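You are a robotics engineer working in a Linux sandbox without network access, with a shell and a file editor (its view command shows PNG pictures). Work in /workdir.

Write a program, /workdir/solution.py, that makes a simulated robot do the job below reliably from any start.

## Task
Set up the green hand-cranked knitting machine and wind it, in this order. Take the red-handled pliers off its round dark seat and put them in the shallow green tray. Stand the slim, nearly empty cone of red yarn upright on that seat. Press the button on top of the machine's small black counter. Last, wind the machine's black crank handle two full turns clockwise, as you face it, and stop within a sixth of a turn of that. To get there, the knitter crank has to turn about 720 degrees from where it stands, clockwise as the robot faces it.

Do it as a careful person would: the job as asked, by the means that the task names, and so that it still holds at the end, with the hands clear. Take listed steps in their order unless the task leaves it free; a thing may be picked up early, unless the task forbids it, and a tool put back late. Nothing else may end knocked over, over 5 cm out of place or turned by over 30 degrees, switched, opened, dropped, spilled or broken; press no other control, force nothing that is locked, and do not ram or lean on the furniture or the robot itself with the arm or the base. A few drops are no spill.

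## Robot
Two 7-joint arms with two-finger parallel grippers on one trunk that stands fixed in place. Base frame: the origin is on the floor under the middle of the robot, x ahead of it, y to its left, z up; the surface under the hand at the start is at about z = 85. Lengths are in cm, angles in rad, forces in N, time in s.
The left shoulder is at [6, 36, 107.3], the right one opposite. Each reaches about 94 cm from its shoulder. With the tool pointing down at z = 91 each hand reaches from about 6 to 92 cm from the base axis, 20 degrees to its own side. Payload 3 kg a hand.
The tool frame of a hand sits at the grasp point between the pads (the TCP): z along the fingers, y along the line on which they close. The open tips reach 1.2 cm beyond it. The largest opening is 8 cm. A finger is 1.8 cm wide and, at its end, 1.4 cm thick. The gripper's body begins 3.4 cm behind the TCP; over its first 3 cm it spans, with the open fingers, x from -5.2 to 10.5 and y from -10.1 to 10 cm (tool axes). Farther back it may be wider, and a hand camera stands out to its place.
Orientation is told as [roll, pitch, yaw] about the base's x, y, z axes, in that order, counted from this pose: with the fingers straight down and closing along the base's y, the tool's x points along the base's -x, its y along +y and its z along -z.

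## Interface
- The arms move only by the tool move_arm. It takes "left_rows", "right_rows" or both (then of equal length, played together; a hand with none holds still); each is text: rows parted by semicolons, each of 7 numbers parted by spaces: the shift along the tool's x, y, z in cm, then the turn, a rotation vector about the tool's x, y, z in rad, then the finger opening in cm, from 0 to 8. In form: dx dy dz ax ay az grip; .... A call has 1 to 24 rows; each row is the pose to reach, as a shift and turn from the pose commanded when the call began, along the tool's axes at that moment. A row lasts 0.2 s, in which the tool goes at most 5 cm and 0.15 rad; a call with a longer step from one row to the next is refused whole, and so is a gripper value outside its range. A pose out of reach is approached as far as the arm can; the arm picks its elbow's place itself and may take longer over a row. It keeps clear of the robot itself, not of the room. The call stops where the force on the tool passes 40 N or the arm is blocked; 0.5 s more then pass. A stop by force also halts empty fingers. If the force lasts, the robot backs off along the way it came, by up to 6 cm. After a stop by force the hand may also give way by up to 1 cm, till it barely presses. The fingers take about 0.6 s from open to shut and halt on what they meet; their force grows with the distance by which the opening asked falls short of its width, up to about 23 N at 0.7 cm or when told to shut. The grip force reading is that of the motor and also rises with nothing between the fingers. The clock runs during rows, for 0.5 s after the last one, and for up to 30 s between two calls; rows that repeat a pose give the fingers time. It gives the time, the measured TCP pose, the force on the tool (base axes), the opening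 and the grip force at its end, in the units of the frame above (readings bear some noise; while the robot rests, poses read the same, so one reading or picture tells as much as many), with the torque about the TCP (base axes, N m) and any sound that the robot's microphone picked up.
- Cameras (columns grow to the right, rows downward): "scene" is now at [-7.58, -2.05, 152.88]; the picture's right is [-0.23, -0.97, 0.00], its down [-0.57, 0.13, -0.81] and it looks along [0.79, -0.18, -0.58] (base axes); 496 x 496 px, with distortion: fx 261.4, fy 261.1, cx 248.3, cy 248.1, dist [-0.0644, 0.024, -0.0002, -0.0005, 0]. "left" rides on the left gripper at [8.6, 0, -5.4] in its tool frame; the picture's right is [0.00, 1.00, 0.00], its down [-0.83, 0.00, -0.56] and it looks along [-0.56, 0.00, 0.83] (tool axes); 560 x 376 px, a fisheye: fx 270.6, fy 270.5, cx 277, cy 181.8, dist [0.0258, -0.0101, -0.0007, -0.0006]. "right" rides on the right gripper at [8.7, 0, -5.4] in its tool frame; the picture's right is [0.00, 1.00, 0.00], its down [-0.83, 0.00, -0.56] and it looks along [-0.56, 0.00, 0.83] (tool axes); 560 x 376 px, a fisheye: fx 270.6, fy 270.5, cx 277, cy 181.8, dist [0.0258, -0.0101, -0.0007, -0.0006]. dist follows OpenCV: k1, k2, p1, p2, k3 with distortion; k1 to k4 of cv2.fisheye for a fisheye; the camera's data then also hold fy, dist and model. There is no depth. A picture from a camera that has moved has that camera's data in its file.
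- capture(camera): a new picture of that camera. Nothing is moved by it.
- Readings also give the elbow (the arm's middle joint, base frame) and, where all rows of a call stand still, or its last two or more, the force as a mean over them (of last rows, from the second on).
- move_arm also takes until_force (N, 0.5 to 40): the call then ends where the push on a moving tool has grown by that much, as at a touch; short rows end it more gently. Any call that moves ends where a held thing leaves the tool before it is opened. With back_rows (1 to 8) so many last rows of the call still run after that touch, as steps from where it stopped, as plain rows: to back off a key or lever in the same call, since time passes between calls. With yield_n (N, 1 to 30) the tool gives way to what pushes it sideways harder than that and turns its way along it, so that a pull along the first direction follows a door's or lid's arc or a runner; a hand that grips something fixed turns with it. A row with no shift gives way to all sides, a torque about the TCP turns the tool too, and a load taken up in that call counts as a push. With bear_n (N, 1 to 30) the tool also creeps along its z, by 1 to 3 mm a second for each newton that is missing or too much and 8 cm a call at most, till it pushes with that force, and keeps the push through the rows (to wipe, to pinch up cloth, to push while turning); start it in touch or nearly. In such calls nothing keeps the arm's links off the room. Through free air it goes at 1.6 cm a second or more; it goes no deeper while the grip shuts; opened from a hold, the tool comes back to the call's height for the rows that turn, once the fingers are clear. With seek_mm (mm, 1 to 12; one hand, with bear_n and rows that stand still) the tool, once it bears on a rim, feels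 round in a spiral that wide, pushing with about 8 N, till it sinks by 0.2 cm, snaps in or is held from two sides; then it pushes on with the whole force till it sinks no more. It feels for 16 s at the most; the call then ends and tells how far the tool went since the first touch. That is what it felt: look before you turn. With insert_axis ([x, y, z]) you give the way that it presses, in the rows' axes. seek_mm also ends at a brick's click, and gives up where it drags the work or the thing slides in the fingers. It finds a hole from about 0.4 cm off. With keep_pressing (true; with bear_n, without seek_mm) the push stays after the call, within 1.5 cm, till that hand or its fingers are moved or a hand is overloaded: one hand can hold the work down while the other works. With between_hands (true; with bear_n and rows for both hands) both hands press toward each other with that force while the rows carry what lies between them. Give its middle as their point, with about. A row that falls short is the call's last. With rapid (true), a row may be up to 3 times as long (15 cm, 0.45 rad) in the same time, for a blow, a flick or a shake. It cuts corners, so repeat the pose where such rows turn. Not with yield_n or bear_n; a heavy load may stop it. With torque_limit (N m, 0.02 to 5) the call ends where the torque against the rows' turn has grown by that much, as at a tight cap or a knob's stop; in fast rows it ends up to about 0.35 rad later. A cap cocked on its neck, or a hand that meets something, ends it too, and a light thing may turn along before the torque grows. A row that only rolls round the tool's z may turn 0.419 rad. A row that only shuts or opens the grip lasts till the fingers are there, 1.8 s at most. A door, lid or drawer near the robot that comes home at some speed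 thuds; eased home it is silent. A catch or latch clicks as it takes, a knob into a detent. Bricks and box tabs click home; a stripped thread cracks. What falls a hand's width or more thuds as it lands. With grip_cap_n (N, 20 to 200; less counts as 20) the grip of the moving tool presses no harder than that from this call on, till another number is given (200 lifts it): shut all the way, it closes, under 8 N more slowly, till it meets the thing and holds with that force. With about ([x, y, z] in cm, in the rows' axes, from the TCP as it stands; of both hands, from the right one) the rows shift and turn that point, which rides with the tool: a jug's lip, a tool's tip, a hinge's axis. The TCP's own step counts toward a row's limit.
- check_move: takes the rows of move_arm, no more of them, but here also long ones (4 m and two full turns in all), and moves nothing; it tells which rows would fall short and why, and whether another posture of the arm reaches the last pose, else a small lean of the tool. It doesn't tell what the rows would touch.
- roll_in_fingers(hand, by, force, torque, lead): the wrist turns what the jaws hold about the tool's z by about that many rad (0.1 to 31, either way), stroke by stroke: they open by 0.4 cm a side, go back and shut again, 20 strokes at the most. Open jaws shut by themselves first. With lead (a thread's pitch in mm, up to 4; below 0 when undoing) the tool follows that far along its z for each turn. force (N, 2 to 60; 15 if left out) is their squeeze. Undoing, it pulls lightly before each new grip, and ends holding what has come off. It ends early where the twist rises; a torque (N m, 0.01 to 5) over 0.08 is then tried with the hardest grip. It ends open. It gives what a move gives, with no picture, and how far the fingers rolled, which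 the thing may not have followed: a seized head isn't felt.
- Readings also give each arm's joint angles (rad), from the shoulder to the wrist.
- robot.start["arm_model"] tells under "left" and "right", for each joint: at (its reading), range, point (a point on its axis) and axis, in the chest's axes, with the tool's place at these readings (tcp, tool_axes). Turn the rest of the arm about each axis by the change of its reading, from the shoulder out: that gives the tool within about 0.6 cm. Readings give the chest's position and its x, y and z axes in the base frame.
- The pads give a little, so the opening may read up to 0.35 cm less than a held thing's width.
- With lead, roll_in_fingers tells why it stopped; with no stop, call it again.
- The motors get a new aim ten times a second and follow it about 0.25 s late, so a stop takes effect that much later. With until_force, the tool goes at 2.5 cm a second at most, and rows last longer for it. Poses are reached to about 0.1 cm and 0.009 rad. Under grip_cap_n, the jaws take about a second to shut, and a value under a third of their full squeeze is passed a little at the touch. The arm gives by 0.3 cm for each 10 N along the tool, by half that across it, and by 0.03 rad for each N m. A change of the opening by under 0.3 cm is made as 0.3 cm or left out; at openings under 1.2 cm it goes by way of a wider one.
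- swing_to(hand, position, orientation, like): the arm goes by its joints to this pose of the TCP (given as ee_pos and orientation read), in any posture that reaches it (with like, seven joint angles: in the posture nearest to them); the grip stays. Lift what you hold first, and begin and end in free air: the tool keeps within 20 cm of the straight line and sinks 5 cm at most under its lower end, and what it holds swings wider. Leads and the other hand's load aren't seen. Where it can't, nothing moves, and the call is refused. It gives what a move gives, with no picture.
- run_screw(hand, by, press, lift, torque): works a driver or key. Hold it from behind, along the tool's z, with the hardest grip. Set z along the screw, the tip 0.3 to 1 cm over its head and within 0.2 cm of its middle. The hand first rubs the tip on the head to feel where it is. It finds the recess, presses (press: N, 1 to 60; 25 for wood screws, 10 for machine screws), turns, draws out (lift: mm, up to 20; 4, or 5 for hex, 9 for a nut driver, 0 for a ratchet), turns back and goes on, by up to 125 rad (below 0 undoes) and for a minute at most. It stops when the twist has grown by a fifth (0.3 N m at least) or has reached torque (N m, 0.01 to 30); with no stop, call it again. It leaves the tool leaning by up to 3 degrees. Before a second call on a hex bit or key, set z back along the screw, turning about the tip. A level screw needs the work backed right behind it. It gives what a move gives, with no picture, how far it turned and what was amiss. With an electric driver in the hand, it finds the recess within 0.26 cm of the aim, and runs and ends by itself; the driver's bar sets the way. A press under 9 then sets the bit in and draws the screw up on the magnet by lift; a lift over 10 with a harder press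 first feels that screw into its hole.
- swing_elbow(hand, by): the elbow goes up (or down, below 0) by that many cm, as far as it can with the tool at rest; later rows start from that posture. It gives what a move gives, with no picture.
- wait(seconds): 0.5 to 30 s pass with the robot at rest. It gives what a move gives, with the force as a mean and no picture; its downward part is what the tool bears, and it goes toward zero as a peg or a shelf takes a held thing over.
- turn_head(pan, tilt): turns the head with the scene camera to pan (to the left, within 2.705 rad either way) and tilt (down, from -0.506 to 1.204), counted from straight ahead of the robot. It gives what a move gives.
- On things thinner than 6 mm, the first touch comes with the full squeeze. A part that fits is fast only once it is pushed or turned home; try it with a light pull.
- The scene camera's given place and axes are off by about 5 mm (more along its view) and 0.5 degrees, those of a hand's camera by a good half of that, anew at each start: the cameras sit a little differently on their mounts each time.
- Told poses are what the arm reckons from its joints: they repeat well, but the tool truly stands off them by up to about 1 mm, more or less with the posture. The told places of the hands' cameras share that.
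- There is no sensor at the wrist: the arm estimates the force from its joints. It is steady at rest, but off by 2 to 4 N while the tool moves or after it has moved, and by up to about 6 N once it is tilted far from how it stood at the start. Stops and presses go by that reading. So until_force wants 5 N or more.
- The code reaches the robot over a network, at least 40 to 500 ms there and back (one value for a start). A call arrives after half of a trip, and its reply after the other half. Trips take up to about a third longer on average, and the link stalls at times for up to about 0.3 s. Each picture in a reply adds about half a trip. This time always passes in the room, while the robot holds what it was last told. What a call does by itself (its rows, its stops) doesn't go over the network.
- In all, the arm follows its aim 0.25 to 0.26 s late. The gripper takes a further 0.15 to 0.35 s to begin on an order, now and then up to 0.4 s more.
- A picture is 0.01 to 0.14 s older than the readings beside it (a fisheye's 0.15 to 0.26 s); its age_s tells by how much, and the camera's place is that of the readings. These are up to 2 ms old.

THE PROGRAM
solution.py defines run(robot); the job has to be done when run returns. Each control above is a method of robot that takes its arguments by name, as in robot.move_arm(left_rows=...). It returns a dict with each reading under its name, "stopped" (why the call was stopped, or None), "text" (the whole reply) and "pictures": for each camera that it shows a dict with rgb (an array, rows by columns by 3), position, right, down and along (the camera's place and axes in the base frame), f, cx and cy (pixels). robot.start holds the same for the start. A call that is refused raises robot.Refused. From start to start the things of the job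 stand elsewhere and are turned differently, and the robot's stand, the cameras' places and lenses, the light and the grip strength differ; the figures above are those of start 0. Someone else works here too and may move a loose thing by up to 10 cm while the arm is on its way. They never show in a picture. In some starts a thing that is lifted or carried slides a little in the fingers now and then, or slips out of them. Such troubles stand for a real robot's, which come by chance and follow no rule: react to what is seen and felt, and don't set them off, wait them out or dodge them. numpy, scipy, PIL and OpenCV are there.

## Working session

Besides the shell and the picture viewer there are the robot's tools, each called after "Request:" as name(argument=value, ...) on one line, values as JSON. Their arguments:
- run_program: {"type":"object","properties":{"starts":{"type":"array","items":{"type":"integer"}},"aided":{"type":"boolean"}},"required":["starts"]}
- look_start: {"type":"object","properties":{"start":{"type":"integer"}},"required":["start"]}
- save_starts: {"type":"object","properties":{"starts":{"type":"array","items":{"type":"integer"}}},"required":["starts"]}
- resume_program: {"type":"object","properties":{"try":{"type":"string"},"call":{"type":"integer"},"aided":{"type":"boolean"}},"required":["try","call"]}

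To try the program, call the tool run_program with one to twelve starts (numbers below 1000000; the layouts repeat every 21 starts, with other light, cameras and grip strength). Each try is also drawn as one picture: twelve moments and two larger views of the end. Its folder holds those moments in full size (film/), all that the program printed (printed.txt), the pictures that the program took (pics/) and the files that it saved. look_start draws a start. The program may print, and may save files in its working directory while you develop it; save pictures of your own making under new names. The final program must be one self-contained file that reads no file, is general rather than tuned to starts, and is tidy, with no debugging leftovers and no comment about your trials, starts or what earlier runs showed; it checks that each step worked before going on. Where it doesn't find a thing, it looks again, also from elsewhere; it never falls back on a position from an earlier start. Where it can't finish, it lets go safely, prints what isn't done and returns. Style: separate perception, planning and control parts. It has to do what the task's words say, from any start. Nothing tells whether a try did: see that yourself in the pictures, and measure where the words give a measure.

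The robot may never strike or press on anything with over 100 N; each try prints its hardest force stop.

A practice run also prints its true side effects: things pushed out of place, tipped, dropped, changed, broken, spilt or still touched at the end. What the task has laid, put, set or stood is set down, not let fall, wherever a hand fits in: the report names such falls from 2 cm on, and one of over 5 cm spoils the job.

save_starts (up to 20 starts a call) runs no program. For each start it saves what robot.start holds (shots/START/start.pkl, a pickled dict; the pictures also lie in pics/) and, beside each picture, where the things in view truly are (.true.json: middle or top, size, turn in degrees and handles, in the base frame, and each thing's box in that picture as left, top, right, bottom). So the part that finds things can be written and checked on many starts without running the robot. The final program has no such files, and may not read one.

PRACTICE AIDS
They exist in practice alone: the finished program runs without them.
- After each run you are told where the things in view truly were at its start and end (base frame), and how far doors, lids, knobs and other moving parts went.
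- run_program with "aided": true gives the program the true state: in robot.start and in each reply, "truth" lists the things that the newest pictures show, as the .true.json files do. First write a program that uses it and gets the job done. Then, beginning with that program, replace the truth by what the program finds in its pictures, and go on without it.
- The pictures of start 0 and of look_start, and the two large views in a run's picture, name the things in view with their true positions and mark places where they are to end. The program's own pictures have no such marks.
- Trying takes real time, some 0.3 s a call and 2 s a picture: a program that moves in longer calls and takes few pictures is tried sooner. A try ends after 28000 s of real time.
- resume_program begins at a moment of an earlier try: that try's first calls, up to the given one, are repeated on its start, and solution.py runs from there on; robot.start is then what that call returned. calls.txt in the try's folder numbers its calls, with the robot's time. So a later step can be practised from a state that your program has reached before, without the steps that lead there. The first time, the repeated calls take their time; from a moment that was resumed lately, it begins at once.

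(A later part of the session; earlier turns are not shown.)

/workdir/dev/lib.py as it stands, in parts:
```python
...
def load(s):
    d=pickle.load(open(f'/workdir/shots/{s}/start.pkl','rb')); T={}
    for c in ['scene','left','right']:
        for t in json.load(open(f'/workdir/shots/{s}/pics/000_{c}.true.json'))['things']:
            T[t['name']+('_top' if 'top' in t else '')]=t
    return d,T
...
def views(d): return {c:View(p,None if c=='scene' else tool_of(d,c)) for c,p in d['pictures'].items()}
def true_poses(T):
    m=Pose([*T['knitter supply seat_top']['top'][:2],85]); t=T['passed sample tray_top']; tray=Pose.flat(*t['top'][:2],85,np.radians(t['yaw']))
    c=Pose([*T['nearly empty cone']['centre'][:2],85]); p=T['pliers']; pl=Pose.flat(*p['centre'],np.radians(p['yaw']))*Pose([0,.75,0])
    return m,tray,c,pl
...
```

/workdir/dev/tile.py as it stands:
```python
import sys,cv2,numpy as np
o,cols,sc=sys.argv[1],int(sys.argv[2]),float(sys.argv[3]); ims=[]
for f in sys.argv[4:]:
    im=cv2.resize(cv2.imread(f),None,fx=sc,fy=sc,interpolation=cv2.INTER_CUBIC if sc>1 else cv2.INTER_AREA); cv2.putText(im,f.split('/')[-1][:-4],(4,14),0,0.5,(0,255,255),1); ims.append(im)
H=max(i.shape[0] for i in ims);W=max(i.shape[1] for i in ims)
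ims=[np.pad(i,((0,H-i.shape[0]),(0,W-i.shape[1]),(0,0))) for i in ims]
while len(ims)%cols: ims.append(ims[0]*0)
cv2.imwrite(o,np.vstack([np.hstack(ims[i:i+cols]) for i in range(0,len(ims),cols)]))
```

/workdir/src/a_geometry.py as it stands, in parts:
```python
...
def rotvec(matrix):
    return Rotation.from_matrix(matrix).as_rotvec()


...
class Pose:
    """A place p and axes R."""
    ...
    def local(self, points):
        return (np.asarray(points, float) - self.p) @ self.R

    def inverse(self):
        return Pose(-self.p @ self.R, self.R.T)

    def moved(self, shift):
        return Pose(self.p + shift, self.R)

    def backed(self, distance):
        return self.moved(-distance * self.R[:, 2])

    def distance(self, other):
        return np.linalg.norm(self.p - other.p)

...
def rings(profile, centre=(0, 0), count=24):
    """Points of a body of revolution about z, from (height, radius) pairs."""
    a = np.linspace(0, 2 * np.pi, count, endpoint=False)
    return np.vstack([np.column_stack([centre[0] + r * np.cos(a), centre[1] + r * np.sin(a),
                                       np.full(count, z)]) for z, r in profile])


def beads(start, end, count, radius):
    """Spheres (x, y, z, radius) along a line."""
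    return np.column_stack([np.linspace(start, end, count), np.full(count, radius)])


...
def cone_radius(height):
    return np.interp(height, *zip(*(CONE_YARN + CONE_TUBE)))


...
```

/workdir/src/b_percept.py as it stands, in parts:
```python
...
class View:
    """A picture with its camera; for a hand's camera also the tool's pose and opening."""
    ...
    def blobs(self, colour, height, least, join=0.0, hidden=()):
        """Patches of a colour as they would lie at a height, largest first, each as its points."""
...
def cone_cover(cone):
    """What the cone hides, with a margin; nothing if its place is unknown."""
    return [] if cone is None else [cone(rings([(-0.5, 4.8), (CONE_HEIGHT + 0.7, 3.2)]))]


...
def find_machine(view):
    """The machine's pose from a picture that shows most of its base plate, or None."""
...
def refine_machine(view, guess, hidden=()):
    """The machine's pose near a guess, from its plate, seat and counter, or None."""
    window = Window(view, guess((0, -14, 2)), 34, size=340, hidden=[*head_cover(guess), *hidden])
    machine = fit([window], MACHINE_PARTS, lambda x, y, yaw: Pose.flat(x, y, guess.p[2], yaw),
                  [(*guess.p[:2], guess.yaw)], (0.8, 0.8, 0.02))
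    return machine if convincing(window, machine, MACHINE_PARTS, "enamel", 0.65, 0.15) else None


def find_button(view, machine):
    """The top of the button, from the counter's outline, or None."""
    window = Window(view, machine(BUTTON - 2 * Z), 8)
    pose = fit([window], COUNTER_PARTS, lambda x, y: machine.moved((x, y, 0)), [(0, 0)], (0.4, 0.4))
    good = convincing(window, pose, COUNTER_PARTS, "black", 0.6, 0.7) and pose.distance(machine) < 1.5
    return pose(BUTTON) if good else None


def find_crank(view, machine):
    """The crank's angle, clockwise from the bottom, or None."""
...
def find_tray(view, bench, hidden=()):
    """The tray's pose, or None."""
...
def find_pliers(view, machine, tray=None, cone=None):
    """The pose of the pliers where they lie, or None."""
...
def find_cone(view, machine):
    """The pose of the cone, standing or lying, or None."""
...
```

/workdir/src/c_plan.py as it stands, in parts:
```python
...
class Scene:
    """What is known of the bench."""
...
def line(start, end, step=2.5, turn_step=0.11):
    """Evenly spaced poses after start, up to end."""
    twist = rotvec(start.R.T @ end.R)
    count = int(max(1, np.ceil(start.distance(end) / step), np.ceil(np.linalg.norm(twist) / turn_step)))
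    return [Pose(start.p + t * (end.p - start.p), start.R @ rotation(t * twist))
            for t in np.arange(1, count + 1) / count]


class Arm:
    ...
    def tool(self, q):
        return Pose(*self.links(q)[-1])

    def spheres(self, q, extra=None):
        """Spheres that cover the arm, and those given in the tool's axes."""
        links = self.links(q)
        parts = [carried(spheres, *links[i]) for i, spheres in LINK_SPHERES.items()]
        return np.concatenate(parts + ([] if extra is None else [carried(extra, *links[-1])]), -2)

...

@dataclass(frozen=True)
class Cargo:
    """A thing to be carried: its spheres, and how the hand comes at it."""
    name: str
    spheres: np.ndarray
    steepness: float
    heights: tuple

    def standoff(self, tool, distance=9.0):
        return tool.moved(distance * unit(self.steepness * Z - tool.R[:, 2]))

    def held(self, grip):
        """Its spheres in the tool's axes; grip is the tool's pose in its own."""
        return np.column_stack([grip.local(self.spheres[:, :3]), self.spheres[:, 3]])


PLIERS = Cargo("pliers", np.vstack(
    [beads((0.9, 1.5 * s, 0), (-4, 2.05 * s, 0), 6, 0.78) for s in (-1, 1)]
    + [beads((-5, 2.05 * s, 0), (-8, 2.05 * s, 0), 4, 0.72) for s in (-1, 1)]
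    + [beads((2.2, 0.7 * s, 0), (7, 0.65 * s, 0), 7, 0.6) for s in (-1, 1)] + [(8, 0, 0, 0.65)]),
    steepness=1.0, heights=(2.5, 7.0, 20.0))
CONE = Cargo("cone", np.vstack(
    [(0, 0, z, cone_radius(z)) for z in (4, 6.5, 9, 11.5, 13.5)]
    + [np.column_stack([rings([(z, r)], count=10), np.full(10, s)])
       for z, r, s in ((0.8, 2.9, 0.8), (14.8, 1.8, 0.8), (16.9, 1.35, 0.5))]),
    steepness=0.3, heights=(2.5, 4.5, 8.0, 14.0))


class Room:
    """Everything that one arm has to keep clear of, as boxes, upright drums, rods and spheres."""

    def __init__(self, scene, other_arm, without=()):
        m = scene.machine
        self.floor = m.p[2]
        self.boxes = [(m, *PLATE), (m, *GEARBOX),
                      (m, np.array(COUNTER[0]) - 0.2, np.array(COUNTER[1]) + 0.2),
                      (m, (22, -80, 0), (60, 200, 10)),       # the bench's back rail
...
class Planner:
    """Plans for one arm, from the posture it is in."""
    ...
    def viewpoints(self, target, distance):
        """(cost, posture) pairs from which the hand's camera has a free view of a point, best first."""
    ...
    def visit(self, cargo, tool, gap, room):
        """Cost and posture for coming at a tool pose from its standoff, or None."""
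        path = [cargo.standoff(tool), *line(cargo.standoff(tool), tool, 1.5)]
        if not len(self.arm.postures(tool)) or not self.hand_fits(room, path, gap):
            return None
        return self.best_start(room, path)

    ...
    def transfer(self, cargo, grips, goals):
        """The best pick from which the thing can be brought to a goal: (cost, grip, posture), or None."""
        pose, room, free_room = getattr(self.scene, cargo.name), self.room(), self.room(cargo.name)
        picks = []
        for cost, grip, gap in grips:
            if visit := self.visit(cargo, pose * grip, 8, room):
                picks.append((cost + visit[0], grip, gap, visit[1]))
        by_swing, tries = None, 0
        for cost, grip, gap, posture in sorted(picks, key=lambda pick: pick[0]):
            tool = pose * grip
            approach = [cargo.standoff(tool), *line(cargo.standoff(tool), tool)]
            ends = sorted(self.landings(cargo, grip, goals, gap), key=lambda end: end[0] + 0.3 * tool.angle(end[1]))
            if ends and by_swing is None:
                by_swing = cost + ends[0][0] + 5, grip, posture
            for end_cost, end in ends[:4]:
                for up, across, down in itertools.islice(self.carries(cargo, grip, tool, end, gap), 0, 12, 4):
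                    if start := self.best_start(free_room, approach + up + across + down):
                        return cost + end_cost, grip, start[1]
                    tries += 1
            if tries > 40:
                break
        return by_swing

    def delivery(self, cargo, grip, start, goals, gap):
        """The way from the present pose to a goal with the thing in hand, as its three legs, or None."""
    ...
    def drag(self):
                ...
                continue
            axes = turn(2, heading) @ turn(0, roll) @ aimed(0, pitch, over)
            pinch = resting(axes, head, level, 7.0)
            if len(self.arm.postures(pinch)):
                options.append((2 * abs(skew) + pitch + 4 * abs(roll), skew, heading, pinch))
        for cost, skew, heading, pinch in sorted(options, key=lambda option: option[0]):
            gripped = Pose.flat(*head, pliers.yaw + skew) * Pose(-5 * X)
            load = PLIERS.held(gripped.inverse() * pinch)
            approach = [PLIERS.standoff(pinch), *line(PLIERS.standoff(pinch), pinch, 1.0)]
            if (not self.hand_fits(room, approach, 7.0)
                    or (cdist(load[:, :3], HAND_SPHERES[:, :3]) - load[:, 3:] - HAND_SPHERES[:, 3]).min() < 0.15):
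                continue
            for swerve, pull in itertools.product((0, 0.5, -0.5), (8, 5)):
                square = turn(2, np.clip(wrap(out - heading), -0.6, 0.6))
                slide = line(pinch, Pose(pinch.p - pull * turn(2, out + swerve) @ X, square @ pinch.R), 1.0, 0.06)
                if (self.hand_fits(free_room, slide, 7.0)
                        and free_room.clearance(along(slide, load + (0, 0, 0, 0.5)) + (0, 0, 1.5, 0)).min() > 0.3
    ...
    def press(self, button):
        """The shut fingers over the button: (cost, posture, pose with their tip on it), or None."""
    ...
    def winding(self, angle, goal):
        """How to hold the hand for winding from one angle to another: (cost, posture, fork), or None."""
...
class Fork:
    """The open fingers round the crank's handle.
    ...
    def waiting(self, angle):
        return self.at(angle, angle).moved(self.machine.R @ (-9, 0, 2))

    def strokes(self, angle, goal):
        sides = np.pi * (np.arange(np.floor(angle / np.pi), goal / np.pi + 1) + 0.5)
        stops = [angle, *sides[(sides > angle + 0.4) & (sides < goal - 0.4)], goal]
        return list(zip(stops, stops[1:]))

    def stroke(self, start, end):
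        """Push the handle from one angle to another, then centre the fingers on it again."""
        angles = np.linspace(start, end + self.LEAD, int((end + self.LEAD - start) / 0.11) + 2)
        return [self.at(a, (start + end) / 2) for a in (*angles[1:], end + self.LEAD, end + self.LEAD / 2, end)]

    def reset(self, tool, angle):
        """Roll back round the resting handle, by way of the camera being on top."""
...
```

```bash
cd /workdir && head -c 2500 runs/005_start3/printed.txt; echo; cat runs/005_start3/calls.txt | head -20 | cut -c1-200; ls runs/005_start3 runs/005_start3/pics | head -30; cat dev/e3.py; python - <<'E'
exec(open('dev/lib.py').read())
for s in range(21):
    d,T=load(s); m,tray,c,pl=true_poses(T)
    print(s,m.p[:2],'pl',m.local(pl.p)[:2],round(np.degrees(pl.yaw)),'tray',m.local(tray.p)[:2],round(np.degrees(tray.yaw)),'cone',m.local(c.p)[:2],'wax',m.local(T['wax ring']['centre'])[:2] if 'wax ring' in T else None, np.array(d['left_ee_pos']),np.array(d['right_ee_pos']))
print(np.array(d['arm_model']['left']['range']).T)
E
```

```text
[ 25.63439738 -66.57876214 128.66836024]
 t 2.9 p [25.59, -66.63, 128.71] o [0.002, -0.044, -1.002] F [-1.3, -0.3, -1.1] T [0.13, -0.01, -0.1] gap 7.99 0.1 q [-0.97, -0.6, -0.021, 2.1, -0.012, 1.599, 0.014] stop None []
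[ 25.63439738  66.57876214 128.66836024]
 t 5.4 p [25.6, 66.63, 128.66] o [0.0, -0.04, 1.004] F [0.3, 0.2, -0.4] T [0.09, 0.01, 0.08] gap 7.99 0.1 q [-0.967, -0.599, -0.023, 2.098, -0.014, 1.602, 0.017] stop None []
 t 15.0 p [63.56, 36.0, 130.52] o [0.019, 0.138, -3.0] F [1.1, 2.3, -0.9] T [-0.17, 0.12, 0.02] gap 7.99 0.0 q [-0.11, 0.0, 0.11, 1.501, 0.0, 1.501, -3.002] stop None []
 t 17.8 p [77.99, 27.04, 105.0] o [-0.006, 0.782, 3.016] F [0.2, 2.3, 0.9] T [-0.33, 0.11, 0.03] gap 7.99 0.0 q [0.033, 0.346, 0.072, 1.993, -0.208, 0.023, -2.971] stop None []
[88, 26, 100] best q4 1.5488652388974784
 t 20.0 p [88.02, 25.96, 99.96] o [0.005, 0.784, 3.025] F [0.1, 2.2, -0.4] T [-0.4, 0.1, 0.07] gap 7.99 0.0 q [0.026, 0.705, 0.096, 1.543, -0.223, 0.115, -2.976] stop None []
[93, 25, 97] best q4 1.2261526219023078
 t 21.5 p [93.0, 24.99, 97.19] o [0.0, 0.789, 3.019] F [0.8, 1.0, 0.4] T [-0.23, 0.14, 0.09] gap 7.99 0.1 q [0.042, 0.93, 0.106, 1.22, -0.23, 0.209, -2.988] stop None []
[95, 25, 95] best q4 1.0498949015276176
 t 22.5 p [95.02, 25.06, 94.94] o [0.002, 0.785, 3.03] F [0.5, 1.1, -0.2] T [-0.23, 0.18, 0.05] gap 7.99 0.0 q [0.047, 1.061, 0.11, 1.04, -0.227, 0.264, -2.997] stop None []
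[96, 25, 93] best q4 0.9268126276827062
 t 23.6 p [95.99, 24.93, 93.0] o [0.002, 0.785, 3.021] F [0.1, 2.0, 1.7] T [-0.25, 0.2, 0.11] gap 7.99 0.1 q [0.047, 1.155, 0.127, 0.92, -0.227, 0.29, -3.023] stop None []
[96.5, 25, 92] best q4 0.848172554292308
 t 25.0 p [96.54, 24.97, 92.0] o [0.002, 0.785, 3.021] F [0.2, 2.0, 0.7] T [-0.24, 0.12, 0.02] gap 7.99 0.0 q [0.049, 1.213, 0.133, 0.838, -0.225, 0.314, -3.033] stop None []
[97, 25, 92] best q4 0.7663634952490859
 t 25.8 p [96.97, 25.02, 92.01] o [0.0, 0.785, 3.021] F [-0.8, 1.3, 0.9] T [-0.22, 0.12, 0.02] gap 7.99 0.1 q [0.051, 1.253, 0.14, 0.764, -0.22, 0.347, -3.047] stop None []
[97.5, 25, 92] best q4 0.6515738728571674
 t 26.7 p [97.46, 24.97, 91.95] o [0.002, 0.785, 3.021] F [-0.6, 1.8, 0.8] T [-0.23, 0.12, -0.05] gap 7.99 0.1 q [0.059, 1.316, 0.147, 0.649, -0.211, 0.4, -3.065] stop None []
[98.5, 25, 92] best q4 None
 t 27.8 p [97.77, 25.03, 92.02] o [-0.003, 0.789, 3.025] F [0.4, 2.4, 0.3] T [-0.25, 0.18, -0.07] gap 7.99 0.1 q [0.086, 1.457, 0.14, 0.389, -0.183, 0.511, -3.091] stop None []
 t 30.3 p [88
1 2.9 s swing_to
2 5.4 s swing_to
3 6.8 s turn_head
4 7.0 s capture
5 8.6 s turn_head
6 8.7 s capture
7 10.1 s turn_head
8 15.0 s swing_to
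9 17.8 s swing_to
10 17.9 s capture
11 20.0 s move_arm
12 20.2 s capture
13 21.5 s move_arm
14 22.5 s move_arm
15 23.6 s move_arm
16 23.7 s capture
17 25.0 s move_arm
18 25.8 s move_arm
19 26.7 s move_arm
20 27.8 s move_arm
runs/005_start3:
calls.txt
film
film.png
pics
printed.txt
solution.py

runs/005_start3/pics:
000_left.json
000_left.png
000_right.json
000_right.png
000_scene.json
000_scene.png
005_scene.json
005_scene.png
007_scene.json
007_scene.png
012_left.json
012_left.png
015_left.json
015_left.png
019_left.json
019_left.png
025_scene.json
025_scene.png
034_left.json
034_left.png
def tilt(th,yaw,flip):
    z=np.array([np.sin(th)*np.cos(yaw),np.sin(th)*np.sin(yaw),-np.cos(th)]); x=np.array([np.cos(th)*np.cos(yaw),np.cos(th)*np.sin(yaw),np.sin(th)])
    return frame(z,x if flip else -x)
def near(C,h,p,R,ref=None):
    qs=C.kin[h].ik(np.array(p,float),R,margin=0.15); ref=C.q(h) if ref is None else ref
    return qs[np.argmin(((qs-ref)**2)[:,:6].sum(1))]
def run(robot):
    C=Ctl(robot); T=truth(robot.start); h='left'
    # park
    for hh,s in(('right',-1),('left',1)):
        q=np.array([-1.0,-0.6,0,2.1,0,1.6,0]); p,R,_,_=C.kin[hh].fk(q); print(p)
        C.swing(hh,p,R,q); C.log(hh)
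    robot.turn_head(pan=0,tilt=0.72); C.cap('scene')
    robot.turn_head(pan=0.55,tilt=0.72); C.cap('scene')
    robot.turn_head(pan=0.3,tilt=0.6)
    R=tilt(np.radians(45),-0.12,True); p=np.array([78,27,105])
    q=np.array([0,0,0,1.5,0,1.5,-3]); pp,RR,_,_=C.kin[h].fk(q); C.swing(h,pp,RR,q); C.log(h)
    C.swing(h,p,R,near(C,h,p,R)); C.log(h); C.cap(h)
    for p in([88,26,100],[93,25,97],[95,25,95],[96,25,93],[96.5,25,92],[97,25,92],[97.5,25,92],[98.5,25,92]):
        qs=C.kin[h].ik(np.array(p,float),R); print(p,'best q4',qs[:,3].max() if len(qs) else None)
        C.line(h,p,R,step=2); C.log(h)
        if p[0] in(88,96): C.cap(h)
    C.cap('scene')
    C.line(h,[88,26,100],R,step=2); C.log(h)
    for q4 in (0.7,0.6,0.52):
        q=C.q(h); q[3]=q4; q[1]=1.05; q[5]=1.2; pp,RR,_,_=C.kin[h].fk(q); print(pp,q)
        try: C.swing(h,pp,RR,q); C.log(h)
        except robot.Refused as e: print(e)
    R=tilt(np.radians(0),-0.12,True); C.line(h,[75,26,110]); C.line(h,[75,40,100],R,step=2); C.log(h); C.cap(h)
0 [86.  0.] pl [-0.74  2.31] 19 tray [-29.3   8.8] 82 cone [-36.2 -40.9] wax [-42.  -29.5] [ 63.56  16.96 123.46] [ 46.16 -32.41 127.21]
1 [91. 10.] pl [ 1.8  -0.76] -138 tray [-19.2  22. ] -88 cone [-32.5 -15. ] wax [-42.   -6.8] [ 45.83  24.83 121.28] [ 62.91 -26.25 119.84]
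2 [86. 25.] pl [-1.87 -1.04] 117 tray [-36.8  40.3] -10 cone [-25.6  -1.3] wax [-42.   -2.2] [ 48.66  42.89 120.49] [ 48.36  -3.82 127.05]
3 [96. 25.] pl [0.05 0.1 ] 90 tray [-23.   23.8] -179 cone [-32.2 -21.6] wax [-42.  -21.5] [ 44.8   36.36 118.8 ] [ 58.5  -11.33 119.56]
4 [ 76. -15.] pl [0.97 1.28] 76 tray [-41.5   7.5] 52 cone [-41.6 -32.6] wax [-42.  -21.3] [ 48.3   -5.   128.09] [ 43.26 -51.67 123.55]
5 [81. -5.] pl [ 1.3  -0.75] -127 tray [-37.4  37.7] 122 cone [-20.6  -0.2] wax [-42.   -0.1] [ 49.49  14.28 120.17] [ 49.18 -35.12 121.94]
6 [81.  0.] pl [-2.02 -1.29] 105 tray [-34.7  16.1] 88 cone [-20.2  -6.8] wax [-42.  -24.8] [ 46.41  14.23 126.08] [ 48.64 -32.98 123.64]
7 [ 81. -20.] pl [ 0.55 -0.74] -93 tray [-35.6  21.8] 103 cone [-24.8 -12.5] wax [-42.  -13.7] [ 63.9    4.83 120.72] [ 38.17 -42.89 125.86]
8 [ 81. -20.] pl [-1.56 -0.16] -79 tray [-37.3  20.2] -52 cone [-30.7  -3.1] wax [-42.  -12.8] [ 48.42  -3.08 128.03] [ 35.25 -41.72 117.69]
9 [76.  5.] pl [ 2.81 -0.14] -109 tray [-40.1  26.2] 49 cone [-37.9  -0.1] wax [-29.7 -17. ] [ 55.88  21.88 119.  ] [ 52.9  -27.12 118.42]
10 [81.  5.] pl [0.05 0.1 ] 90 tray [-40.5  16.8] -104 cone [-32.  -15.8] wax None [ 65.57  19.57 120.64] [ 60.36 -34.3  124.03]
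11 [86. 25.] pl [0.05 0.1 ] 90 tray [-42.5  20.3] 1 cone [-25.6   6.7] wax [-45.5 -17. ] [ 50.43  39.25 125.35] [ 59.75  -4.74 121.57]
12 [81.  0.] pl [-0.49 -0.82] 165 tray [-40.   35.4] 41 cone [-23.7  -8.8] wax [-42.   -1.3] [ 57.32  23.28 118.64] [ 51.58 -26.82 119.02]
13 [81. 10.] pl [0.45 1.83] -88 tray [-36.5  24.2] 66 cone [-32.6 -19. ] wax [-42.  -25.1] [ 56.64  22.95 117.63] [ 49.26 -25.17 124.92]
14 [81.  0.] pl [-0.47  1.54] 63 tray [-37.4  23.5] -9 cone [-24.7  -8.6] wax [-42.  -22.4] [ 59.43  22.95 119.89] [ 47.31 -31.51 117.54]
15 [81.  5.] pl [0.05 0.1 ] 90 tray [-26.4  22.9] -32 cone [-33.  -27.4] wax [-42. -20.] [ 61.4   16.76 117.32] [ 62.73 -28.69 118.51]
16 [86. -5.] pl [0.05 0.1 ] 90 tray [-32.3  31.3] 96 cone [-29.3  -8.9] wax [-42.   -1.4] [ 47.99   7.46 126.11] [ 47.46 -29.98 120.42]
17 [76.  5.] pl [ 1.42 -1.43] 166 tray [-34.5  34.1] -109 cone [-32.4 -19.1] wax None [ 62.45  19.92 125.62] [ 64.69 -25.98 117.5 ]
18 [86.  0.] pl [2.14 0.51] -97 tray [-38.   26.7] -163 cone [-25.7   0.1] wax [-42.  -20.5] [ 48.84  21.   123.8 ] [ 45.06 -27.96 124.8 ]
19 [ 76. -15.] pl [ 2.12 -0.64] -171 tray [-40.9  30.7] -105 cone [-34.  -29.2] wax [-37. -17.] [ 55.82   3.99 126.75] [ 46.68 -45.91 117.35]
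20 [86.  0.] pl [-0.16  1.68] -99 tray [-26.3  15.2] -4 cone [-19.6 -13.9] wax [-42.  -13.5] [ 53.3   15.44 123.73] [ 53.87 -34.68 123.56]
[[-2.86 -1.73 -2.86  0.1  -2.86 -0.58 -3.65]
 [ 2.86  1.73  2.86  3.04  2.86  3.12  2.08]]
```

```bash
cd /workdir && python - <<'E'
import re
s=open('src/c_plan.py').read()
old=s[s.index('@dataclass(frozen=True)\nclass Cargo:'):s.index('class Room:')]
new='''@dataclass(frozen=True)
class Cargo:
    """A thing to be carried, and how the hand deals with it."""
    name: str
    spheres: np.ndarray
    halts: tuple    # (back, up) from a grip to the places where the hand stops to look, far ones first
    heights: tuple  # over the seat, at which it may be carried
    widths: tuple   # least and greatest opening that tells of a hold

    def stations(self, tool):
        return [tool.backed(back).moved(up * Z) for back, up in self.halts]

    def approach(self, tool, step=2.0):
        stops = [*self.stations(tool), tool]
        return stops[:1] + [pose for a, b in zip(stops, stops[1:]) for pose in line(a, b, step)]

    def held(self, grip):
        """Its spheres in the tool's axes; grip is the tool's pose in its own."""
        return np.column_stack([grip.local(self.spheres[:, :3]), self.spheres[:, 3]])


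PLIERS = Cargo("pliers", np.vstack(
    [beads((0.9, 1.5 * s, 0), (-4, 2.05 * s, 0), 6, 0.78) for s in (-1, 1)]
    + [beads((-5, 2.05 * s, 0), (-8, 2.05 * s, 0), 4, 0.72) for s in (-1, 1)]
    + [beads((2.2, 0.7 * s, 0), (7, 0.65 * s, 0), 7, 0.6) for s in (-1, 1)] + [(8, 0, 0, 0.65)]),
    halts=((6.0, 6.0), (2.0, 2.0)), heights=(2.5, 7.0, 20.0), widths=(1.5, 6.0))
CONE = Cargo("cone", np.vstack(
    [(0, 0, z, cone_radius(z)) for z in (4, 6.5, 9, 11.5, 13.5)]
    + [np.column_stack([rings([(z, r)], count=10), np.full(10, s)])
       for z, r, s in ((0.8, 2.9, 0.8), (14.8, 1.8, 0.8), (16.9, 1.35, 0.5))]),
    halts=((10.0, 10.0), (6.5, 1.5)), heights=(1.8, 4.0, 8.0, 14.0), widths=(4.2, 7.2))


'''
s=s.replace(old,new)
s=s.replace("path = [cargo.standoff(tool), *line(cargo.standoff(tool), tool, 1.5)]","path = cargo.approach(tool)")
s=s.replace("approach = [cargo.standoff(tool), *line(cargo.standoff(tool), tool)]","approach = cargo.approach(tool)")
s=s.replace("approach = [PLIERS.standoff(pinch), *line(PLIERS.standoff(pinch), pinch, 1.0)]","approach = PLIERS.approach(pinch, 1.0)")
open('src/c_plan.py','w').write(s)
s=open('src/b_percept.py').read()
s+='''

def find_winder(view):
    """The point of the bench under the orange winder that stands beside the machine, or None."""
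    patches = view.blobs("orange", BENCH_Z + 9, 60, join=3)
    return np.array([*patches[0].mean(0)[:2], BENCH_Z]) if patches else None
'''
open('src/b_percept.py','w').write(s)
E
cat > dev/ev2.py <<'E'
exec(open('dev/lib.py').read())
for s in range(21):
    d,T=load(s); m,tray,c,pl=true_poses(T); o=f'{s} '
    for k,v in views(d).items():
        w=find_winder(v); o+=f'{k} {None if w is None else m.local(w)[:2]} '
    print(o)
E
python dev/ev2.py
```

```text
0 scene [-15.76  48.64] right [-13.85  41.29] left [-14.09  47.7 ] 
1 scene [-15.11  48.68] right None left [-17.75  48.85] 
2 scene [-16.59  48.63] right [-14.11  42.09] left [-16.03  47.85] 
3 scene [-16.62  48.65] right None left [-18.4   49.56] 
4 scene [-17.73  47.08] right None left [-15.09  46.91] 
5 scene [-16.51  48.21] right None left [-14.73  47.54] 
6 scene [-16.83  48.75] right None left [-15.49  48.05] 
7 scene [-16.06  48.94] right [-14.55  43.85] left [-14.09  47.87] 
8 scene [-18.42  46.92] right [-14.09  43.02] left [-14.6   47.59] 
9 scene [-16.83  48.23] right None left [-13.98  47.71] 
10 scene [-17.65  48.  ] right None left [-13.61  46.77] 
11 scene [-16.88  46.09] right None left [-14.99  47.86] 
12 scene [-16.74  47.17] right None left [-14.56  48.05] 
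13 scene [-15.41  48.03] right None left [-14.7   48.04] 
14 scene [-15.42  48.2 ] right None left [-14.44  47.94] 
15 scene [-16.94  48.16] right None left [-14.    45.45] 
16 scene [-16.6   49.16] right [-13.63  40.2 ] left [-15.43  48.09] 
17 scene [-16.16  47.52] right None left [-13.56  46.49] 
18 scene [-15.59  49.86] right [-13.11  42.96] left [-16.48  47.88] 
19 scene [-15.41  49.57] right None left [-14.21  46.53] 
20 scene [-17.09  46.35] right None left [-15.3   47.14] 
```

```bash
cd /workdir && cat > src/d_control.py <<'E'


# =============================================================================
# Control: readings, pictures and elementary moves
# =============================================================================

class Unfinished(Exception):
    """A step that cannot be done."""


class Body:
    """The robot, with its latest readings."""
    MOST_ROWS = 24

    def __init__(self, robot):
        self.robot, self.state = robot, robot.start
        self.arms = {hand: Arm(hand, robot.start["arm_model"][hand], robot.start["chest position"])
                     for hand in HANDS}
        self.opening = {hand: float(np.clip(round(self.gap(hand), 1), 0, 8)) for hand in HANDS}

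    def tool(self, hand):
        axes = Rotation.from_euler("xyz", self.state[hand + "_orientation"]).as_matrix()
        return Pose(self.state[hand + "_ee_pos"], axes @ FINGERS_DOWN)

    def posture(self, hand):
        return np.array(self.state[hand + "_joint angles"])

    def gap(self, hand):
        return self.state[hand + "_finger_gap"]

    def force(self, hand):
        return np.array(self.state[hand + "_wrist_force"])

    def look(self, hand):
        return View(self.robot.capture(camera=hand)["pictures"][hand], self.tool(hand), self.gap(hand))

    def look_round(self, pan, tilt):
        self.state = self.robot.turn_head(pan=float(pan), tilt=float(tilt))
        return View(self.robot.capture(camera="scene")["pictures"]["scene"])

    def wait(self, seconds):
        self.state = self.robot.wait(seconds=seconds)

    def follow(self, hand, path, **options):
        """Move the tool through poses, one a row; tells whether nothing stopped it."""
        path = list(path)
        while path:
            origin = self.tool(hand)
            path = line(origin, path[0], 4.5, 0.14) + path[1:]
            poses, path = path[:self.MOST_ROWS], path[self.MOST_ROWS:]
            rows = [(*origin.local(pose.p), *rotvec(origin.R.T @ pose.R), self.opening[hand]) for pose in poses]
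            if not self._play(hand, rows, **options):
                return False
        return True

    def reach(self, hand, pose, step=2.0, **options):
        return self.follow(hand, line(self.tool(hand), pose, step), **options)

    def set_fingers(self, hand, opening):
        self.opening[hand] = opening
        self._play(hand, [(0, 0, 0, 0, 0, 0, opening)] * 2)

    def _play(self, hand, rows, **options):
        text = "; ".join(" ".join(f"{value:.4f}" for value in row) for row in rows)
        self.state = self.robot.move_arm(**{hand + "_rows": text}, **options)
        return not self.state["stopped"]

    def swing(self, hand, postures):
        """Go by the joints through postures, in short hops; tells whether the arm got there."""
        for goal in postures:
            start = self.posture(hand)
            hops = int(np.abs(goal - start)[:6].max() / 0.9) + 1
            for share in np.arange(1, hops + 1) / hops:
                posture = start + share * (goal - start)
                tool = self.arms[hand].tool(posture)
                try:
                    self.state = self.robot.swing_to(
                        hand=hand, position=tool.p.tolist(), like=posture.tolist(),
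                        orientation=Rotation.from_matrix(tool.R @ FINGERS_DOWN).as_euler("xyz").tolist())
                except self.robot.Refused:
                    continue
                if self.state["stopped"]:
                    return False
            if self.tool(hand).distance(self.arms[hand].tool(goal)) > 3:
                return False
        return True
E
cat > src/e_job.py <<'E'


# =============================================================================
# The job
# =============================================================================

class Job:
    def __init__(self, robot):
        self.body, self.scene = Body(robot), Scene()

    def planner(self, hand):
        other = self.body.arms[HANDS[hand == HANDS[0]]]
        return Planner(self.body.arms[hand], self.body.posture(hand), self.scene, other.spheres(PARKED, HAND_SPHERES))

    def best(self, plan_with):
        """The hand with the cheapest plan, and that plan; (None, None) if neither has one."""
        plans = [(hand, plan) for hand in HANDS if (plan := plan_with(self.planner(hand)))]
        return min(plans, key=lambda option: option[1][0], default=(None, None))

    def parked(self, hand):
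        return np.abs(self.body.posture(hand) - PARKED).max() < 0.35

    def park(self, hand):
        return self.parked(hand) or self.travel(hand, PARKED)

    def travel(self, hand, posture):
        stops = self.planner(hand).swing(posture, self.body.opening[hand])
        return stops is not None and self.body.swing(hand, stops)

    def go(self, hand, posture):
        return self.park(HANDS[hand == HANDS[0]]) and self.travel(hand, posture)

    def fold_arms(self):
        for hand in HANDS:
            folded = self.body.posture(hand)
            folded[1::2] = PARKED[1::2]
            self.body.swing(hand, [folded, PARKED])

    def survey(self):
        scene = self.scene
        for pan in (0.0, 0.5, -0.5):
            view = self.body.look_round(pan, 0.72)
            scene.machine = scene.machine or find_machine(view)
            if scene.winder is None:
                scene.winder = find_winder(view)
            if scene.machine:
                scene.cone = scene.cone or find_cone(view, scene.machine)
                scene.tray = scene.tray or find_tray(view, BENCH_Z, cone_cover(scene.cone))
            if scene.machine and scene.cone and scene.tray and scene.winder is not None:
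                return

    def views_of(self, point, distance=28):
        options = sorted(((cost, hand, posture) for hand in HANDS
                          for cost, posture in self.planner(hand).viewpoints(point, distance)), key=lambda o: o[0])
        for _, hand, posture in options[:4]:
            if self.go(hand, posture):
                yield self.body.look(hand)

    def find(self, cargo, view):
        if cargo is PLIERS:
            return find_pliers(view, self.scene.machine, self.scene.tray, self.scene.cone)
        return find_cone(view, self.scene.machine)

    def holds(self, hand, cargo):
        return cargo.widths[0] < self.body.gap(hand) < cargo.widths[1]

    def pick(self, hand, cargo, grip, posture):
        body, scene = self.body, self.scene
        if not self.go(hand, posture):
            return False
        pose = getattr(scene, cargo.name)
        for station in range(2):
            body.reach(hand, cargo.stations(pose * grip)[station])
            seen = self.find(cargo, body.look(hand))
            print('seen', None if seen is None else (seen.p, seen.yaw))
            if seen is None:
                return False
            if cargo is CONE:
                seen = Pose(seen.p, pose.R)
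            pose = seen
            setattr(scene, cargo.name, pose)
        body.reach(hand, pose * grip, 0.5, until_force=8)
        body.set_fingers(hand, 0)
        body.look(hand)
        return self.holds(hand, cargo)

    def deliver(self, hand, cargo, grip, goals, gap):
        body = self.body
        legs = self.planner(hand).delivery(cargo, grip, body.tool(hand), goals, gap)
        if legs is None:
            raise Unfinished('no delivery')
        up, across, down = legs
        body.follow(hand, up)
        body.look(hand)
        body.follow(hand, across)
        body.look(hand)
        end = down[-1]
        body.reach(hand, end.moved(0.8 * Z), 1.0, until_force=8)
        body.reach(hand, end.moved(-1.0 * Z), 0.2, until_force=5)
        print('touch at', body.tool(hand).p - end.p)
        body.set_fingers(hand, gap)
        body.follow(hand, cargo.approach(body.tool(hand))[::-1][1:])
        body.set_fingers(hand, 8)
        setattr(self.scene, cargo.name, end * grip.inverse())
        seen = self.find(cargo, body.look(hand))
        print('placed', None if seen is None else (seen.p, seen.yaw))

    def do(self):
        body, scene = self.body, self.scene
        self.fold_arms()
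        self.survey()
        for view in self.views_of(scene.machine((-3, -3, 2))):
            scene.machine = refine_machine(view, scene.machine, cone_cover(scene.cone)) or scene.machine
            scene.pliers = self.find(PLIERS, view)
            if scene.pliers:
                break
        print('machine', scene.machine.p, scene.machine.yaw, 'pliers', scene.pliers.p, scene.pliers.yaw)
        for cargo, grips, goals, gap in ((PLIERS, pliers_grips, pliers_goals, 6.2), (CONE, cone_grips, cone_goals, 8)):
            hand, plan = self.best(lambda planner: planner.transfer(cargo, list(grips()), goals(scene)))
            _, grip, posture = plan
            if self.pick(hand, cargo, grip, posture):
                self.deliver(hand, cargo, grip, goals(scene), gap)
        hand, (_, posture, tool) = self.best(lambda planner: planner.press(scene.machine(BUTTON)))
        self.go(hand, posture)
        body.reach(hand, tool.moved(9 * Z))
        button = find_button(body.look(hand), scene.machine)
        print('button', button, scene.machine(BUTTON))
        tool = tool.moved(button - scene.machine(BUTTON))
        body.set_fingers(hand, 0)
        body.reach(hand, tool.moved(0.8 * Z), 1.5, until_force=8)
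        body.look(hand)
        for depth in np.arange(0.4, -1.0, -0.2):
            body.reach(hand, tool.moved(depth * Z))
            if np.linalg.norm(body.force(hand)) > 25:
                break
        body.look(hand)
        body.reach(hand, tool.moved(9 * Z))
        hand, (_, posture, fork) = self.best(lambda planner: planner.winding(0, 4 * np.pi))
        body.set_fingers(hand, Fork.GAP)
        self.go(hand, posture)
        body.reach(hand, fork.waiting(0))
        view = body.look(hand)
        print('crank', find_crank(view, scene.machine))
        body.reach(hand, fork.at(0, 0), 1.0, until_force=8)
        for a, b in fork.strokes(0, 4 * np.pi):
            body.follow(hand, fork.reset(body.tool(hand), a))
            print('crank before', a, find_crank(body.look(hand), scene.machine))
            body.follow(hand, fork.stroke(a, b))
            print('crank after', b, find_crank(body.look(hand), scene.machine))
        body.reach(hand, fork.waiting(4 * np.pi))
        print('crank', find_crank(body.look(hand), scene.machine))
        self.park(hand)


def run(robot):
    Job(robot).do()
E
cat > dev/dbg.py <<'E'


# ---- development only ----
import time as _time
np.set_printoptions(precision=2, suppress=True, linewidth=200)
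class _Spy:
    def __init__(s, r): s.r, s.start, s.Refused, s.n, s.hand = r, r.start, r.Refused, 0, 'left'
    def __getattr__(s, name):
        f = getattr(s.r, name)
        def call(**kw):
            try: t = f(**kw)
            except s.Refused as e:
                print('   REFUSED', name, str(e)[:200]); raise
            s.n += 1
            h = kw.get('hand') or ('left' if 'left_rows' in kw else 'right' if 'right_rows' in kw else s.hand); s.hand = h
            if name == 'capture':
                print(f'   #{s.n} capture', kw['camera'])
                for x in t.get('truth', []):
                    if x['name'] in ('pliers', 'nearly empty cone', 'knitter crank', 'knitter zero button'):
                        print('      true', x['name'], x['centre'], x.get('yaw'), x.get('tilt'), x.get('now'))
            else:
                rows = kw.get(h + '_rows', '')
                print(f"   #{s.n} {name} {h[0]} n={rows.count(';') + 1} t={t['time']} p={t[h + '_ee_pos']} o={t[h + '_orientation']} F={t[h + '_wrist_force']} gap={t[h + '_finger_gap']}/{t[h + '_finger_force']}"
                      + (f" q={np.array(t[h + '_joint angles'])} d={np.abs(np.array(t[h + '_joint angles']) - kw['like']).max():.2f}" if name == 'swing_to' else '')
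                      + (f" STOP {t['stopped']}" if t['stopped'] else '')
                      + ''.join(f' {k}={v}' for k, v in t.items() if 'sound' in k or 'heard' in k))
            return t
        return call
_run = run
def run(robot): _run(_Spy(robot))
E
cat > build.sh <<'E'
#!/bin/bash
cd /workdir
python - "$@" <<'P'
import glob,sys
parts=[open(f).read().strip('\n') for f in sorted(glob.glob('src/*.py'))+sys.argv[1:]]
open('solution.py','w').write('\n\n\n'.join(parts)+'\n')
P
python -c "import ast;ast.parse(open('solution.py').read())" && wc -l solution.py
E
chmod +x build.sh; ./build.sh dev/dbg.py
```

```text
1335 solution.py
```

Request:
run_program(starts=[17], aided=true)

```text
start 17: the program crashed; ended at 58 s after 41 calls; force stops 0; side effects: none; picture: runs/006_start17/film.png
truly, at the start (base frame, cm): pliers middle [77.6, 4.3, 87.9], turned 166.0 degrees; passed sample tray top [41.5, 39.1, 85.4], turned -109.0 degrees; nearly empty cone middle [43.6, -14.1, 93.7], turned 81.0 degrees; knitter supply seat top [76.0, 5.0, 87.1], turned -90.0 degrees; knitter zero button middle [64.0, -8.5, 91.6], slid to -0.0 (shut 0.0, open 0.4); knitter crank middle [57.8, -22.0, 99.0], turned to 0.0 degrees (shut 0.0, open 360.0); knitter cam ring middle [77.0, -22.2, 110.3], turned to 0.0 degrees (shut 0.0, open 360.0); hand winder platter middle [63.0, 55.5, 98.7], turned to 0.0 degrees (shut 0.0, open 360.0)
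truly, at the end (base frame, cm): pliers middle [77.6, 4.3, 87.9], turned 166.0 degrees; passed sample tray top [41.5, 39.1, 85.4], turned -109.0 degrees; nearly empty cone middle [43.6, -14.1, 93.7], turned 81.0 degrees; knitter supply seat top [76.0, 5.0, 87.1], turned -90.0 degrees; knitter zero button middle [64.0, -8.5, 91.6], slid to -0.0 (shut 0.0, open 0.4); knitter crank middle [57.8, -22.0, 99.0], turned to 0.0 degrees (shut 0.0, open 360.0); knitter cam ring middle [77.0, -22.2, 110.3], turned to 0.0 degrees (shut 0.0, open 360.0); wax ring middle [34.0, -8.5, 85.8], turned 90.0 degrees; guides drawer middle [44.2, -10.0, 70.7], slid to 0.0 (shut 0.0, open 36.0)
truly, parts that move: knitter zero button slides from 0 (shut) to 4 (open) mm: -0 at the start, -0 to 4 on the way, -0 at the end; knitter crank turns from 0 (shut) to 360 (open) degrees: 0 at the start, 0 to 0 on the way, 0 at the end; knitter cam ring turns from 0 (shut) to 360 (open) degrees: 0 at the start, 0 to 0 on the way, 0 at the end; hand winder platter turns from 0 (shut) to 360 (open) degrees: 0 at the start, 0 to 0 on the way, 0 at the end; hand winder crank turns from 0 (shut) to 360 (open) degrees: 0 at the start, 0 to 0 on the way, 0 at the end; guides drawer slides from 0 (shut) to 360 (open) mm: 0 at the start, 0 to 0 on the way, 0 at the end
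 empty cone [43.6, -14.1, 93.7] 81.0 0 None
      true knitter zero button [64.0, -8.5, 91.6] None None -0.0
      true knitter crank [57.8, -22.0, 99.0] None None 0.0
button [63.78 -8.8  92.1 ] [64.23 -8.21 92.1 ]
   #30 move_arm l n=2 t=46.3 p=[64.39, -8.6, 102.38] o=[0.005, -0.153, -1.155] F=[-1.1, 2.1, -0.4] gap=0.0/14.1
   #31 move_arm l n=6 t=50.3 p=[63.92, -9.19, 94.17] o=[-0.003, -0.148, -1.145] F=[0.0, 1.5, 1.6] gap=0.0/15.1
   #32 capture left
      true pliers [77.6, 4.3, 87.9] 166.0 1 None
      true nearly empty cone [43.6, -14.1, 93.7] 81.0 0 None
      true knitter zero button [64.0, -8.5, 91.6] None None -0.0
      true knitter crank [57.8, -22.0, 99.0] None None 0.0
   #33 move_arm l n=1 t=51.3 p=[63.97, -9.19, 93.75] o=[0.002, -0.152, -1.154] F=[-0.1, 1.2, 1.1] gap=0.0/14.5
   #34 move_arm l n=1 t=52.1 p=[63.93, -9.12, 93.6] o=[-0.003, -0.148, -1.145] F=[0.2, 1.3, 1.0] gap=0.0/14.9
   #35 move_arm l n=1 t=53.0 p=[64.03, -9.12, 93.43] o=[0.003, -0.152, -1.147] F=[0.2, 0.6, 1.0] gap=0.0/14.7
   #36 move_arm l n=1 t=53.8 p=[63.97, -9.21, 93.24] o=[-0.003, -0.148, -1.155] F=[1.6, 0.1, 3.4] gap=0.0/14.6
   #37 move_arm l n=1 t=54.6 p=[63.96, -9.19, 93.04] o=[0.005, -0.152, -1.145] F=[0.7, 0.8, 4.4] gap=0.0/14.9 heard=click
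   #38 move_arm l n=1 t=55.5 p=[63.95, -9.21, 92.96] o=[-0.002, -0.149, -1.152] F=[-0.8, 2.1, 7.7] gap=0.0/14.9
   #39 move_arm l n=1 t=56.3 p=[63.95, -9.21, 92.95] o=[0.0, -0.15, -1.152] F=[-1.1, 1.0, 12.8] gap=0.0/15.1
   #40 capture left
      true pliers [77.6, 4.3, 87.9] 166.0 1 None
      true nearly empty cone [43.6, -14.1, 93.7] 81.0 0 None
      true knitter zero button [64.0, -8.5, 91.2] None None 0.4
      true knitter crank [57.8, -22.0, 99.0] None None 0.0
   #41 move_arm l n=5 t=58.1 p=[63.91, -9.11, 101.63] o=[-0.002, -0.15, -1.144] F=[-0.7, 1.7, 0.1] gap=0.0/14.9
Traceback (most recent call last):
  File "solution.py", line 1335, in run
    def run(robot): _run(_Spy(robot))
                    ~~~~^^^^^^^^^^^^^
  File "solution.py", line 1305, in run
    Job(robot).do()
    ~~~~~~~~~~~~~^^
  File "solution.py", line 1287, in do
    hand, (_, posture, fork) = self.best(lambda planner: planner.winding(0, 4 * np.pi))
          ^^^^^^^^^^^^^^^^^^
TypeError: cannot unpack non-iterable NoneType object
```

```bash
cd /workdir && grep -v "true " runs/006_start17/printed.txt | cut -c1-230 | head -60; python dev/tile.py dev/c1.png 3 0.9 $(ls runs/006_start17/pics/*.png | tail -n +4)
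```

```text
   #1 swing_to l n=1 t=2.2 p=[37.11, 26.65, 127.0] o=[0.061, -0.014, 0.014] F=[-1.5, 0.5, -0.1] gap=7.99/0.1 q=[ 0.2  -0.7   0.08  2.2  -0.01  1.64  0.28] d=0.00
   #2 swing_to l n=1 t=4.2 p=[33.69, 53.07, 127.1] o=[-0.002, -0.002, 0.55] F=[-0.6, 0.3, -0.8] gap=7.99/0.0 q=[-0.53 -0.7  -0.01  2.2  -0.01  1.64  0.01] d=0.02
   #3 swing_to r n=1 t=6.5 p=[37.97, -30.17, 127.03] o=[-0.047, -0.009, -0.016] F=[-0.2, 2.5, 0.1] gap=7.99/0.0 q=[ 0.1  -0.7   0.07  2.2  -0.    1.64  0.17] d=0.01
   #4 swing_to r n=1 t=8.5 p=[33.65, -53.02, 127.08] o=[0.006, 0.002, -0.548] F=[0.4, 3.5, 1.2] gap=7.99/0.0 q=[-0.53 -0.7  -0.01  2.2  -0.01  1.64  0.01] d=0.02
   #5 turn_head r n=1 t=9.8 p=[33.67, -53.0, 127.08] o=[0.004, 0.0, -0.548] F=[0.2, 3.6, 1.1] gap=7.99/0.0
   #6 capture scene
   #7 swing_to l n=1 t=12.1 p=[61.46, 31.49, 119.51] o=[-0.508, 0.227, 0.957] F=[-0.1, 2.4, 0.6] gap=7.99/0.1 q=[-0.29 -0.19  0.23  2.07  0.61  1.05  0.7 ] d=0.01
   #8 swing_to l n=1 t=14.6 p=[69.97, 7.93, 104.3] o=[-0.002, 0.922, 2.074] F=[2.2, 3.7, 0.8] gap=7.99/0.1 q=[-0.03  0.32  0.44  1.94  1.24  0.45  1.38] d=0.01
   #9 capture left
machine [76.15  5.36 85.  ] 0.006250000000000011 pliers [77.38  3.89 87.9 ] 2.9053125000000004
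   #10 swing_to l n=1 t=18.5 p=[74.29, 25.35, 97.53] o=[-0.427, 0.501, 1.506] F=[0.6, 3.6, 1.3] gap=7.99/0.0 q=[-0.05  0.39  0.19  1.93  0.85  0.49  1.03] d=0.00
   #11 swing_to l n=1 t=20.8 p=[75.91, 10.35, 99.47] o=[-0.408, 0.11, 0.536] F=[1.1, 2.5, 1.4] gap=7.99/0.2 q=[0.09 0.58 0.25 1.54 0.3  0.83 0.67] d=0.01
   #12 swing_to l n=1 t=22.4 p=[76.51, 4.1, 100.56] o=[0.003, -0.103, -0.241] F=[-1.5, -0.2, -0.7] gap=7.99/0.1 q=[ 0.23  0.77  0.31  1.15 -0.26  1.16  0.3 ] d=0.02
   #13 move_arm l n=1 t=23.9 p=[76.5, 4.06, 100.54] o=[-0.005, -0.104, -0.227] F=[-1.3, 0.8, -0.6] gap=7.99/0.2
   #14 capture left
seen (array([77.71,  3.25, 87.9 ]), np.float64(2.8906250000000004))
   #15 move_arm l n=5 t=25.9 p=[77.28, 3.43, 92.46] o=[-0.002, -0.108, -0.253] F=[-0.1, 0.9, 1.1] gap=7.99/0.0
   #16 capture left
seen (array([85.43,  1.4 , 87.3 ]), np.float64(-0.22624999999999998))
   #17 move_arm l n=24 t=29.4 p=[80.47, 2.71, 90.61] o=[0.0, -0.107, -1.527] F=[-0.5, 0.9, -0.9] gap=7.99/0.0
   #18 move_arm l n=15 t=30.2 p=[80.46, 2.71, 90.56] o=[0.002, -0.106, -1.553] F=[0.0, 0.4, -0.4] gap=7.99/0.1
   #19 move_arm l n=2 t=32.0 p=[80.45, 2.71, 90.56] o=[0.002, -0.106, -1.553] F=[0.0, 0.5, -0.2] gap=0.0/14.6
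   #20 capture left
   #21 swing_to l n=1 t=35.5 p=[82.49, 16.82, 99.23] o=[-0.388, -0.239, -0.813] F=[1.0, 1.3, 0.2] gap=0.0/15.0 q=[ 0.02  1.12  0.34  0.58  0.15  1.52 -0.69] d=0.02
   #22 swing_to l n=1 t=37.4 p=[67.94, 1.79, 103.67] o=[-0.902, 0.444, -0.334] F=[5.5, -0.5, 0.4] gap=0.0/14.7 q=[0.02 0.83 0.42 1.14 0.61 1.58 0.14] d=0.00
   #23 swing_to l n=1 t=39.4 p=[50.55, -6.65, 108.61] o=[0.026, 1.451, 0.813] F=[6.9, -1.9, 0.9] gap=0.0/14.8 q=[-0.    0.55  0.52  1.69  1.07  1.63  0.98] d=0.01
   #24 move_arm l n=1 t=40.2 p=[50.54, -6.68, 108.62] o=[0.0, 1.451, 0.785] F=[7.2, -2.0, 1.0] gap=0.0/14.9
   #25 capture left
seen None
   #26 swing_to l n=1 t=42.4 p=[52.73, -15.71, 113.2] o=[-0.768, 0.311, -0.457] F=[4.0, -1.2, -0.4] gap=0.0/14.2 q=[0.15 0.58 0.67 1.36 0.48 1.35 0.29] d=0.01
   #27 swing_to l n=1 t=44.3 p=[64.4, -8.61, 102.38] o=[-0.004, -0.15, -1.147] F=[-0.5, 1.7, -0.1] gap=0.0/14.5 q=[ 0.2   0.63  0.58  1.43 -0.3   1.05 -0.35] d=0.01
   #28 move_arm l n=1 t=45.1 p=[64.39, -8.6, 102.39] o=[0.005, -0.153, -1.155] F=[-1.0, 2.1, -0.3] gap=0.0/15.0
   #29 capture left
button [63.78 -8.8  92.1 ] [64.23 -8.21 92.1 ]
   #30 move_arm l n=2 t=46.3 p=[64.39, -8.6, 102.38] o=[0.005, -0.153, -1.155] F=[-1.1, 2.1, -0.4] gap=0.0/14.1
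   #31 move_arm l n=6 t=50.3 p=[63.92, -9.19, 94.17] o=[-0.003, -0.148, -1.145] F=[0.0, 1.5, 1.6] gap=0.0/15.1
   #32 capture left
   #33 move_arm l n=1 t=51.3 p=[63.97, -9.19, 93.75] o=[0.002, -0.152, -1.154] F=[-0.1, 1.2, 1.1] gap=0.0/14.5
   #34 move_arm l n=1 t=52.1 p=[63.93, -9.12, 93.6] o=[-0.003, -0.148, -1.145] F=[0.2, 1.3, 1.0] gap=0.0/14.9
   #35 move_arm l n=1 t=53.0 p=[64.03, -9.12, 93.43] o=[0.003, -0.152, -1.147] F=[0.2, 0.6, 1.0] gap=0.0/14.7
   #36 move_arm l n=1 t=53.8 p=[63.97, -9.21, 93.24] o=[-0.003, -0.148, -1.155] F=[1.6, 0.1, 3.4] gap=0.0/14.6
   #37 move_arm l n=1 t=54.6 p=[63.96, -9.19, 93.04] o=[0.005, -0.152, -1.145] F=[0.7, 0.8, 4.4] gap=0.0/14.9 heard=click
   #38 move_arm l n=1 t=55.5 p=[63.95, -9.21, 92.96] o=[-0.002, -0.149, -1.152] F=[-0.8, 2.1, 7.7] gap=0.0/14.9
   #39 move_arm l n=1 t=56.3 p=[63.95, -9.21, 92.95] o=[0.0, -0.15, -1.152] F=[-1.1, 1.0, 12.8] gap=0.0/15.1
   #40 capture left
   #41 move_arm l n=5 t=58.1 p=[63.91, -9.11, 101.63] o=[-0.002, -0.15, -1.144] F=[-0.7, 1.7, 0.1] gap=0.0/14.9
Traceback (most recent call last):
  File "solution.py", line 1335, in run
    def run(robot): _run(_Spy(robot))
                    ~~~~^^^^^^^^^^^^^
  File "solution.py", line 1305, in run
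    Job(robot).do()
    ~~~~~~~~~~~~~^^
  File "solution.py", line 1287, in do
    hand, (_, posture, fork) = self.best(lambda planner: planner.winding(0, 4 * np.pi))
          ^^^^^^^^^^^^^^^^^^
```

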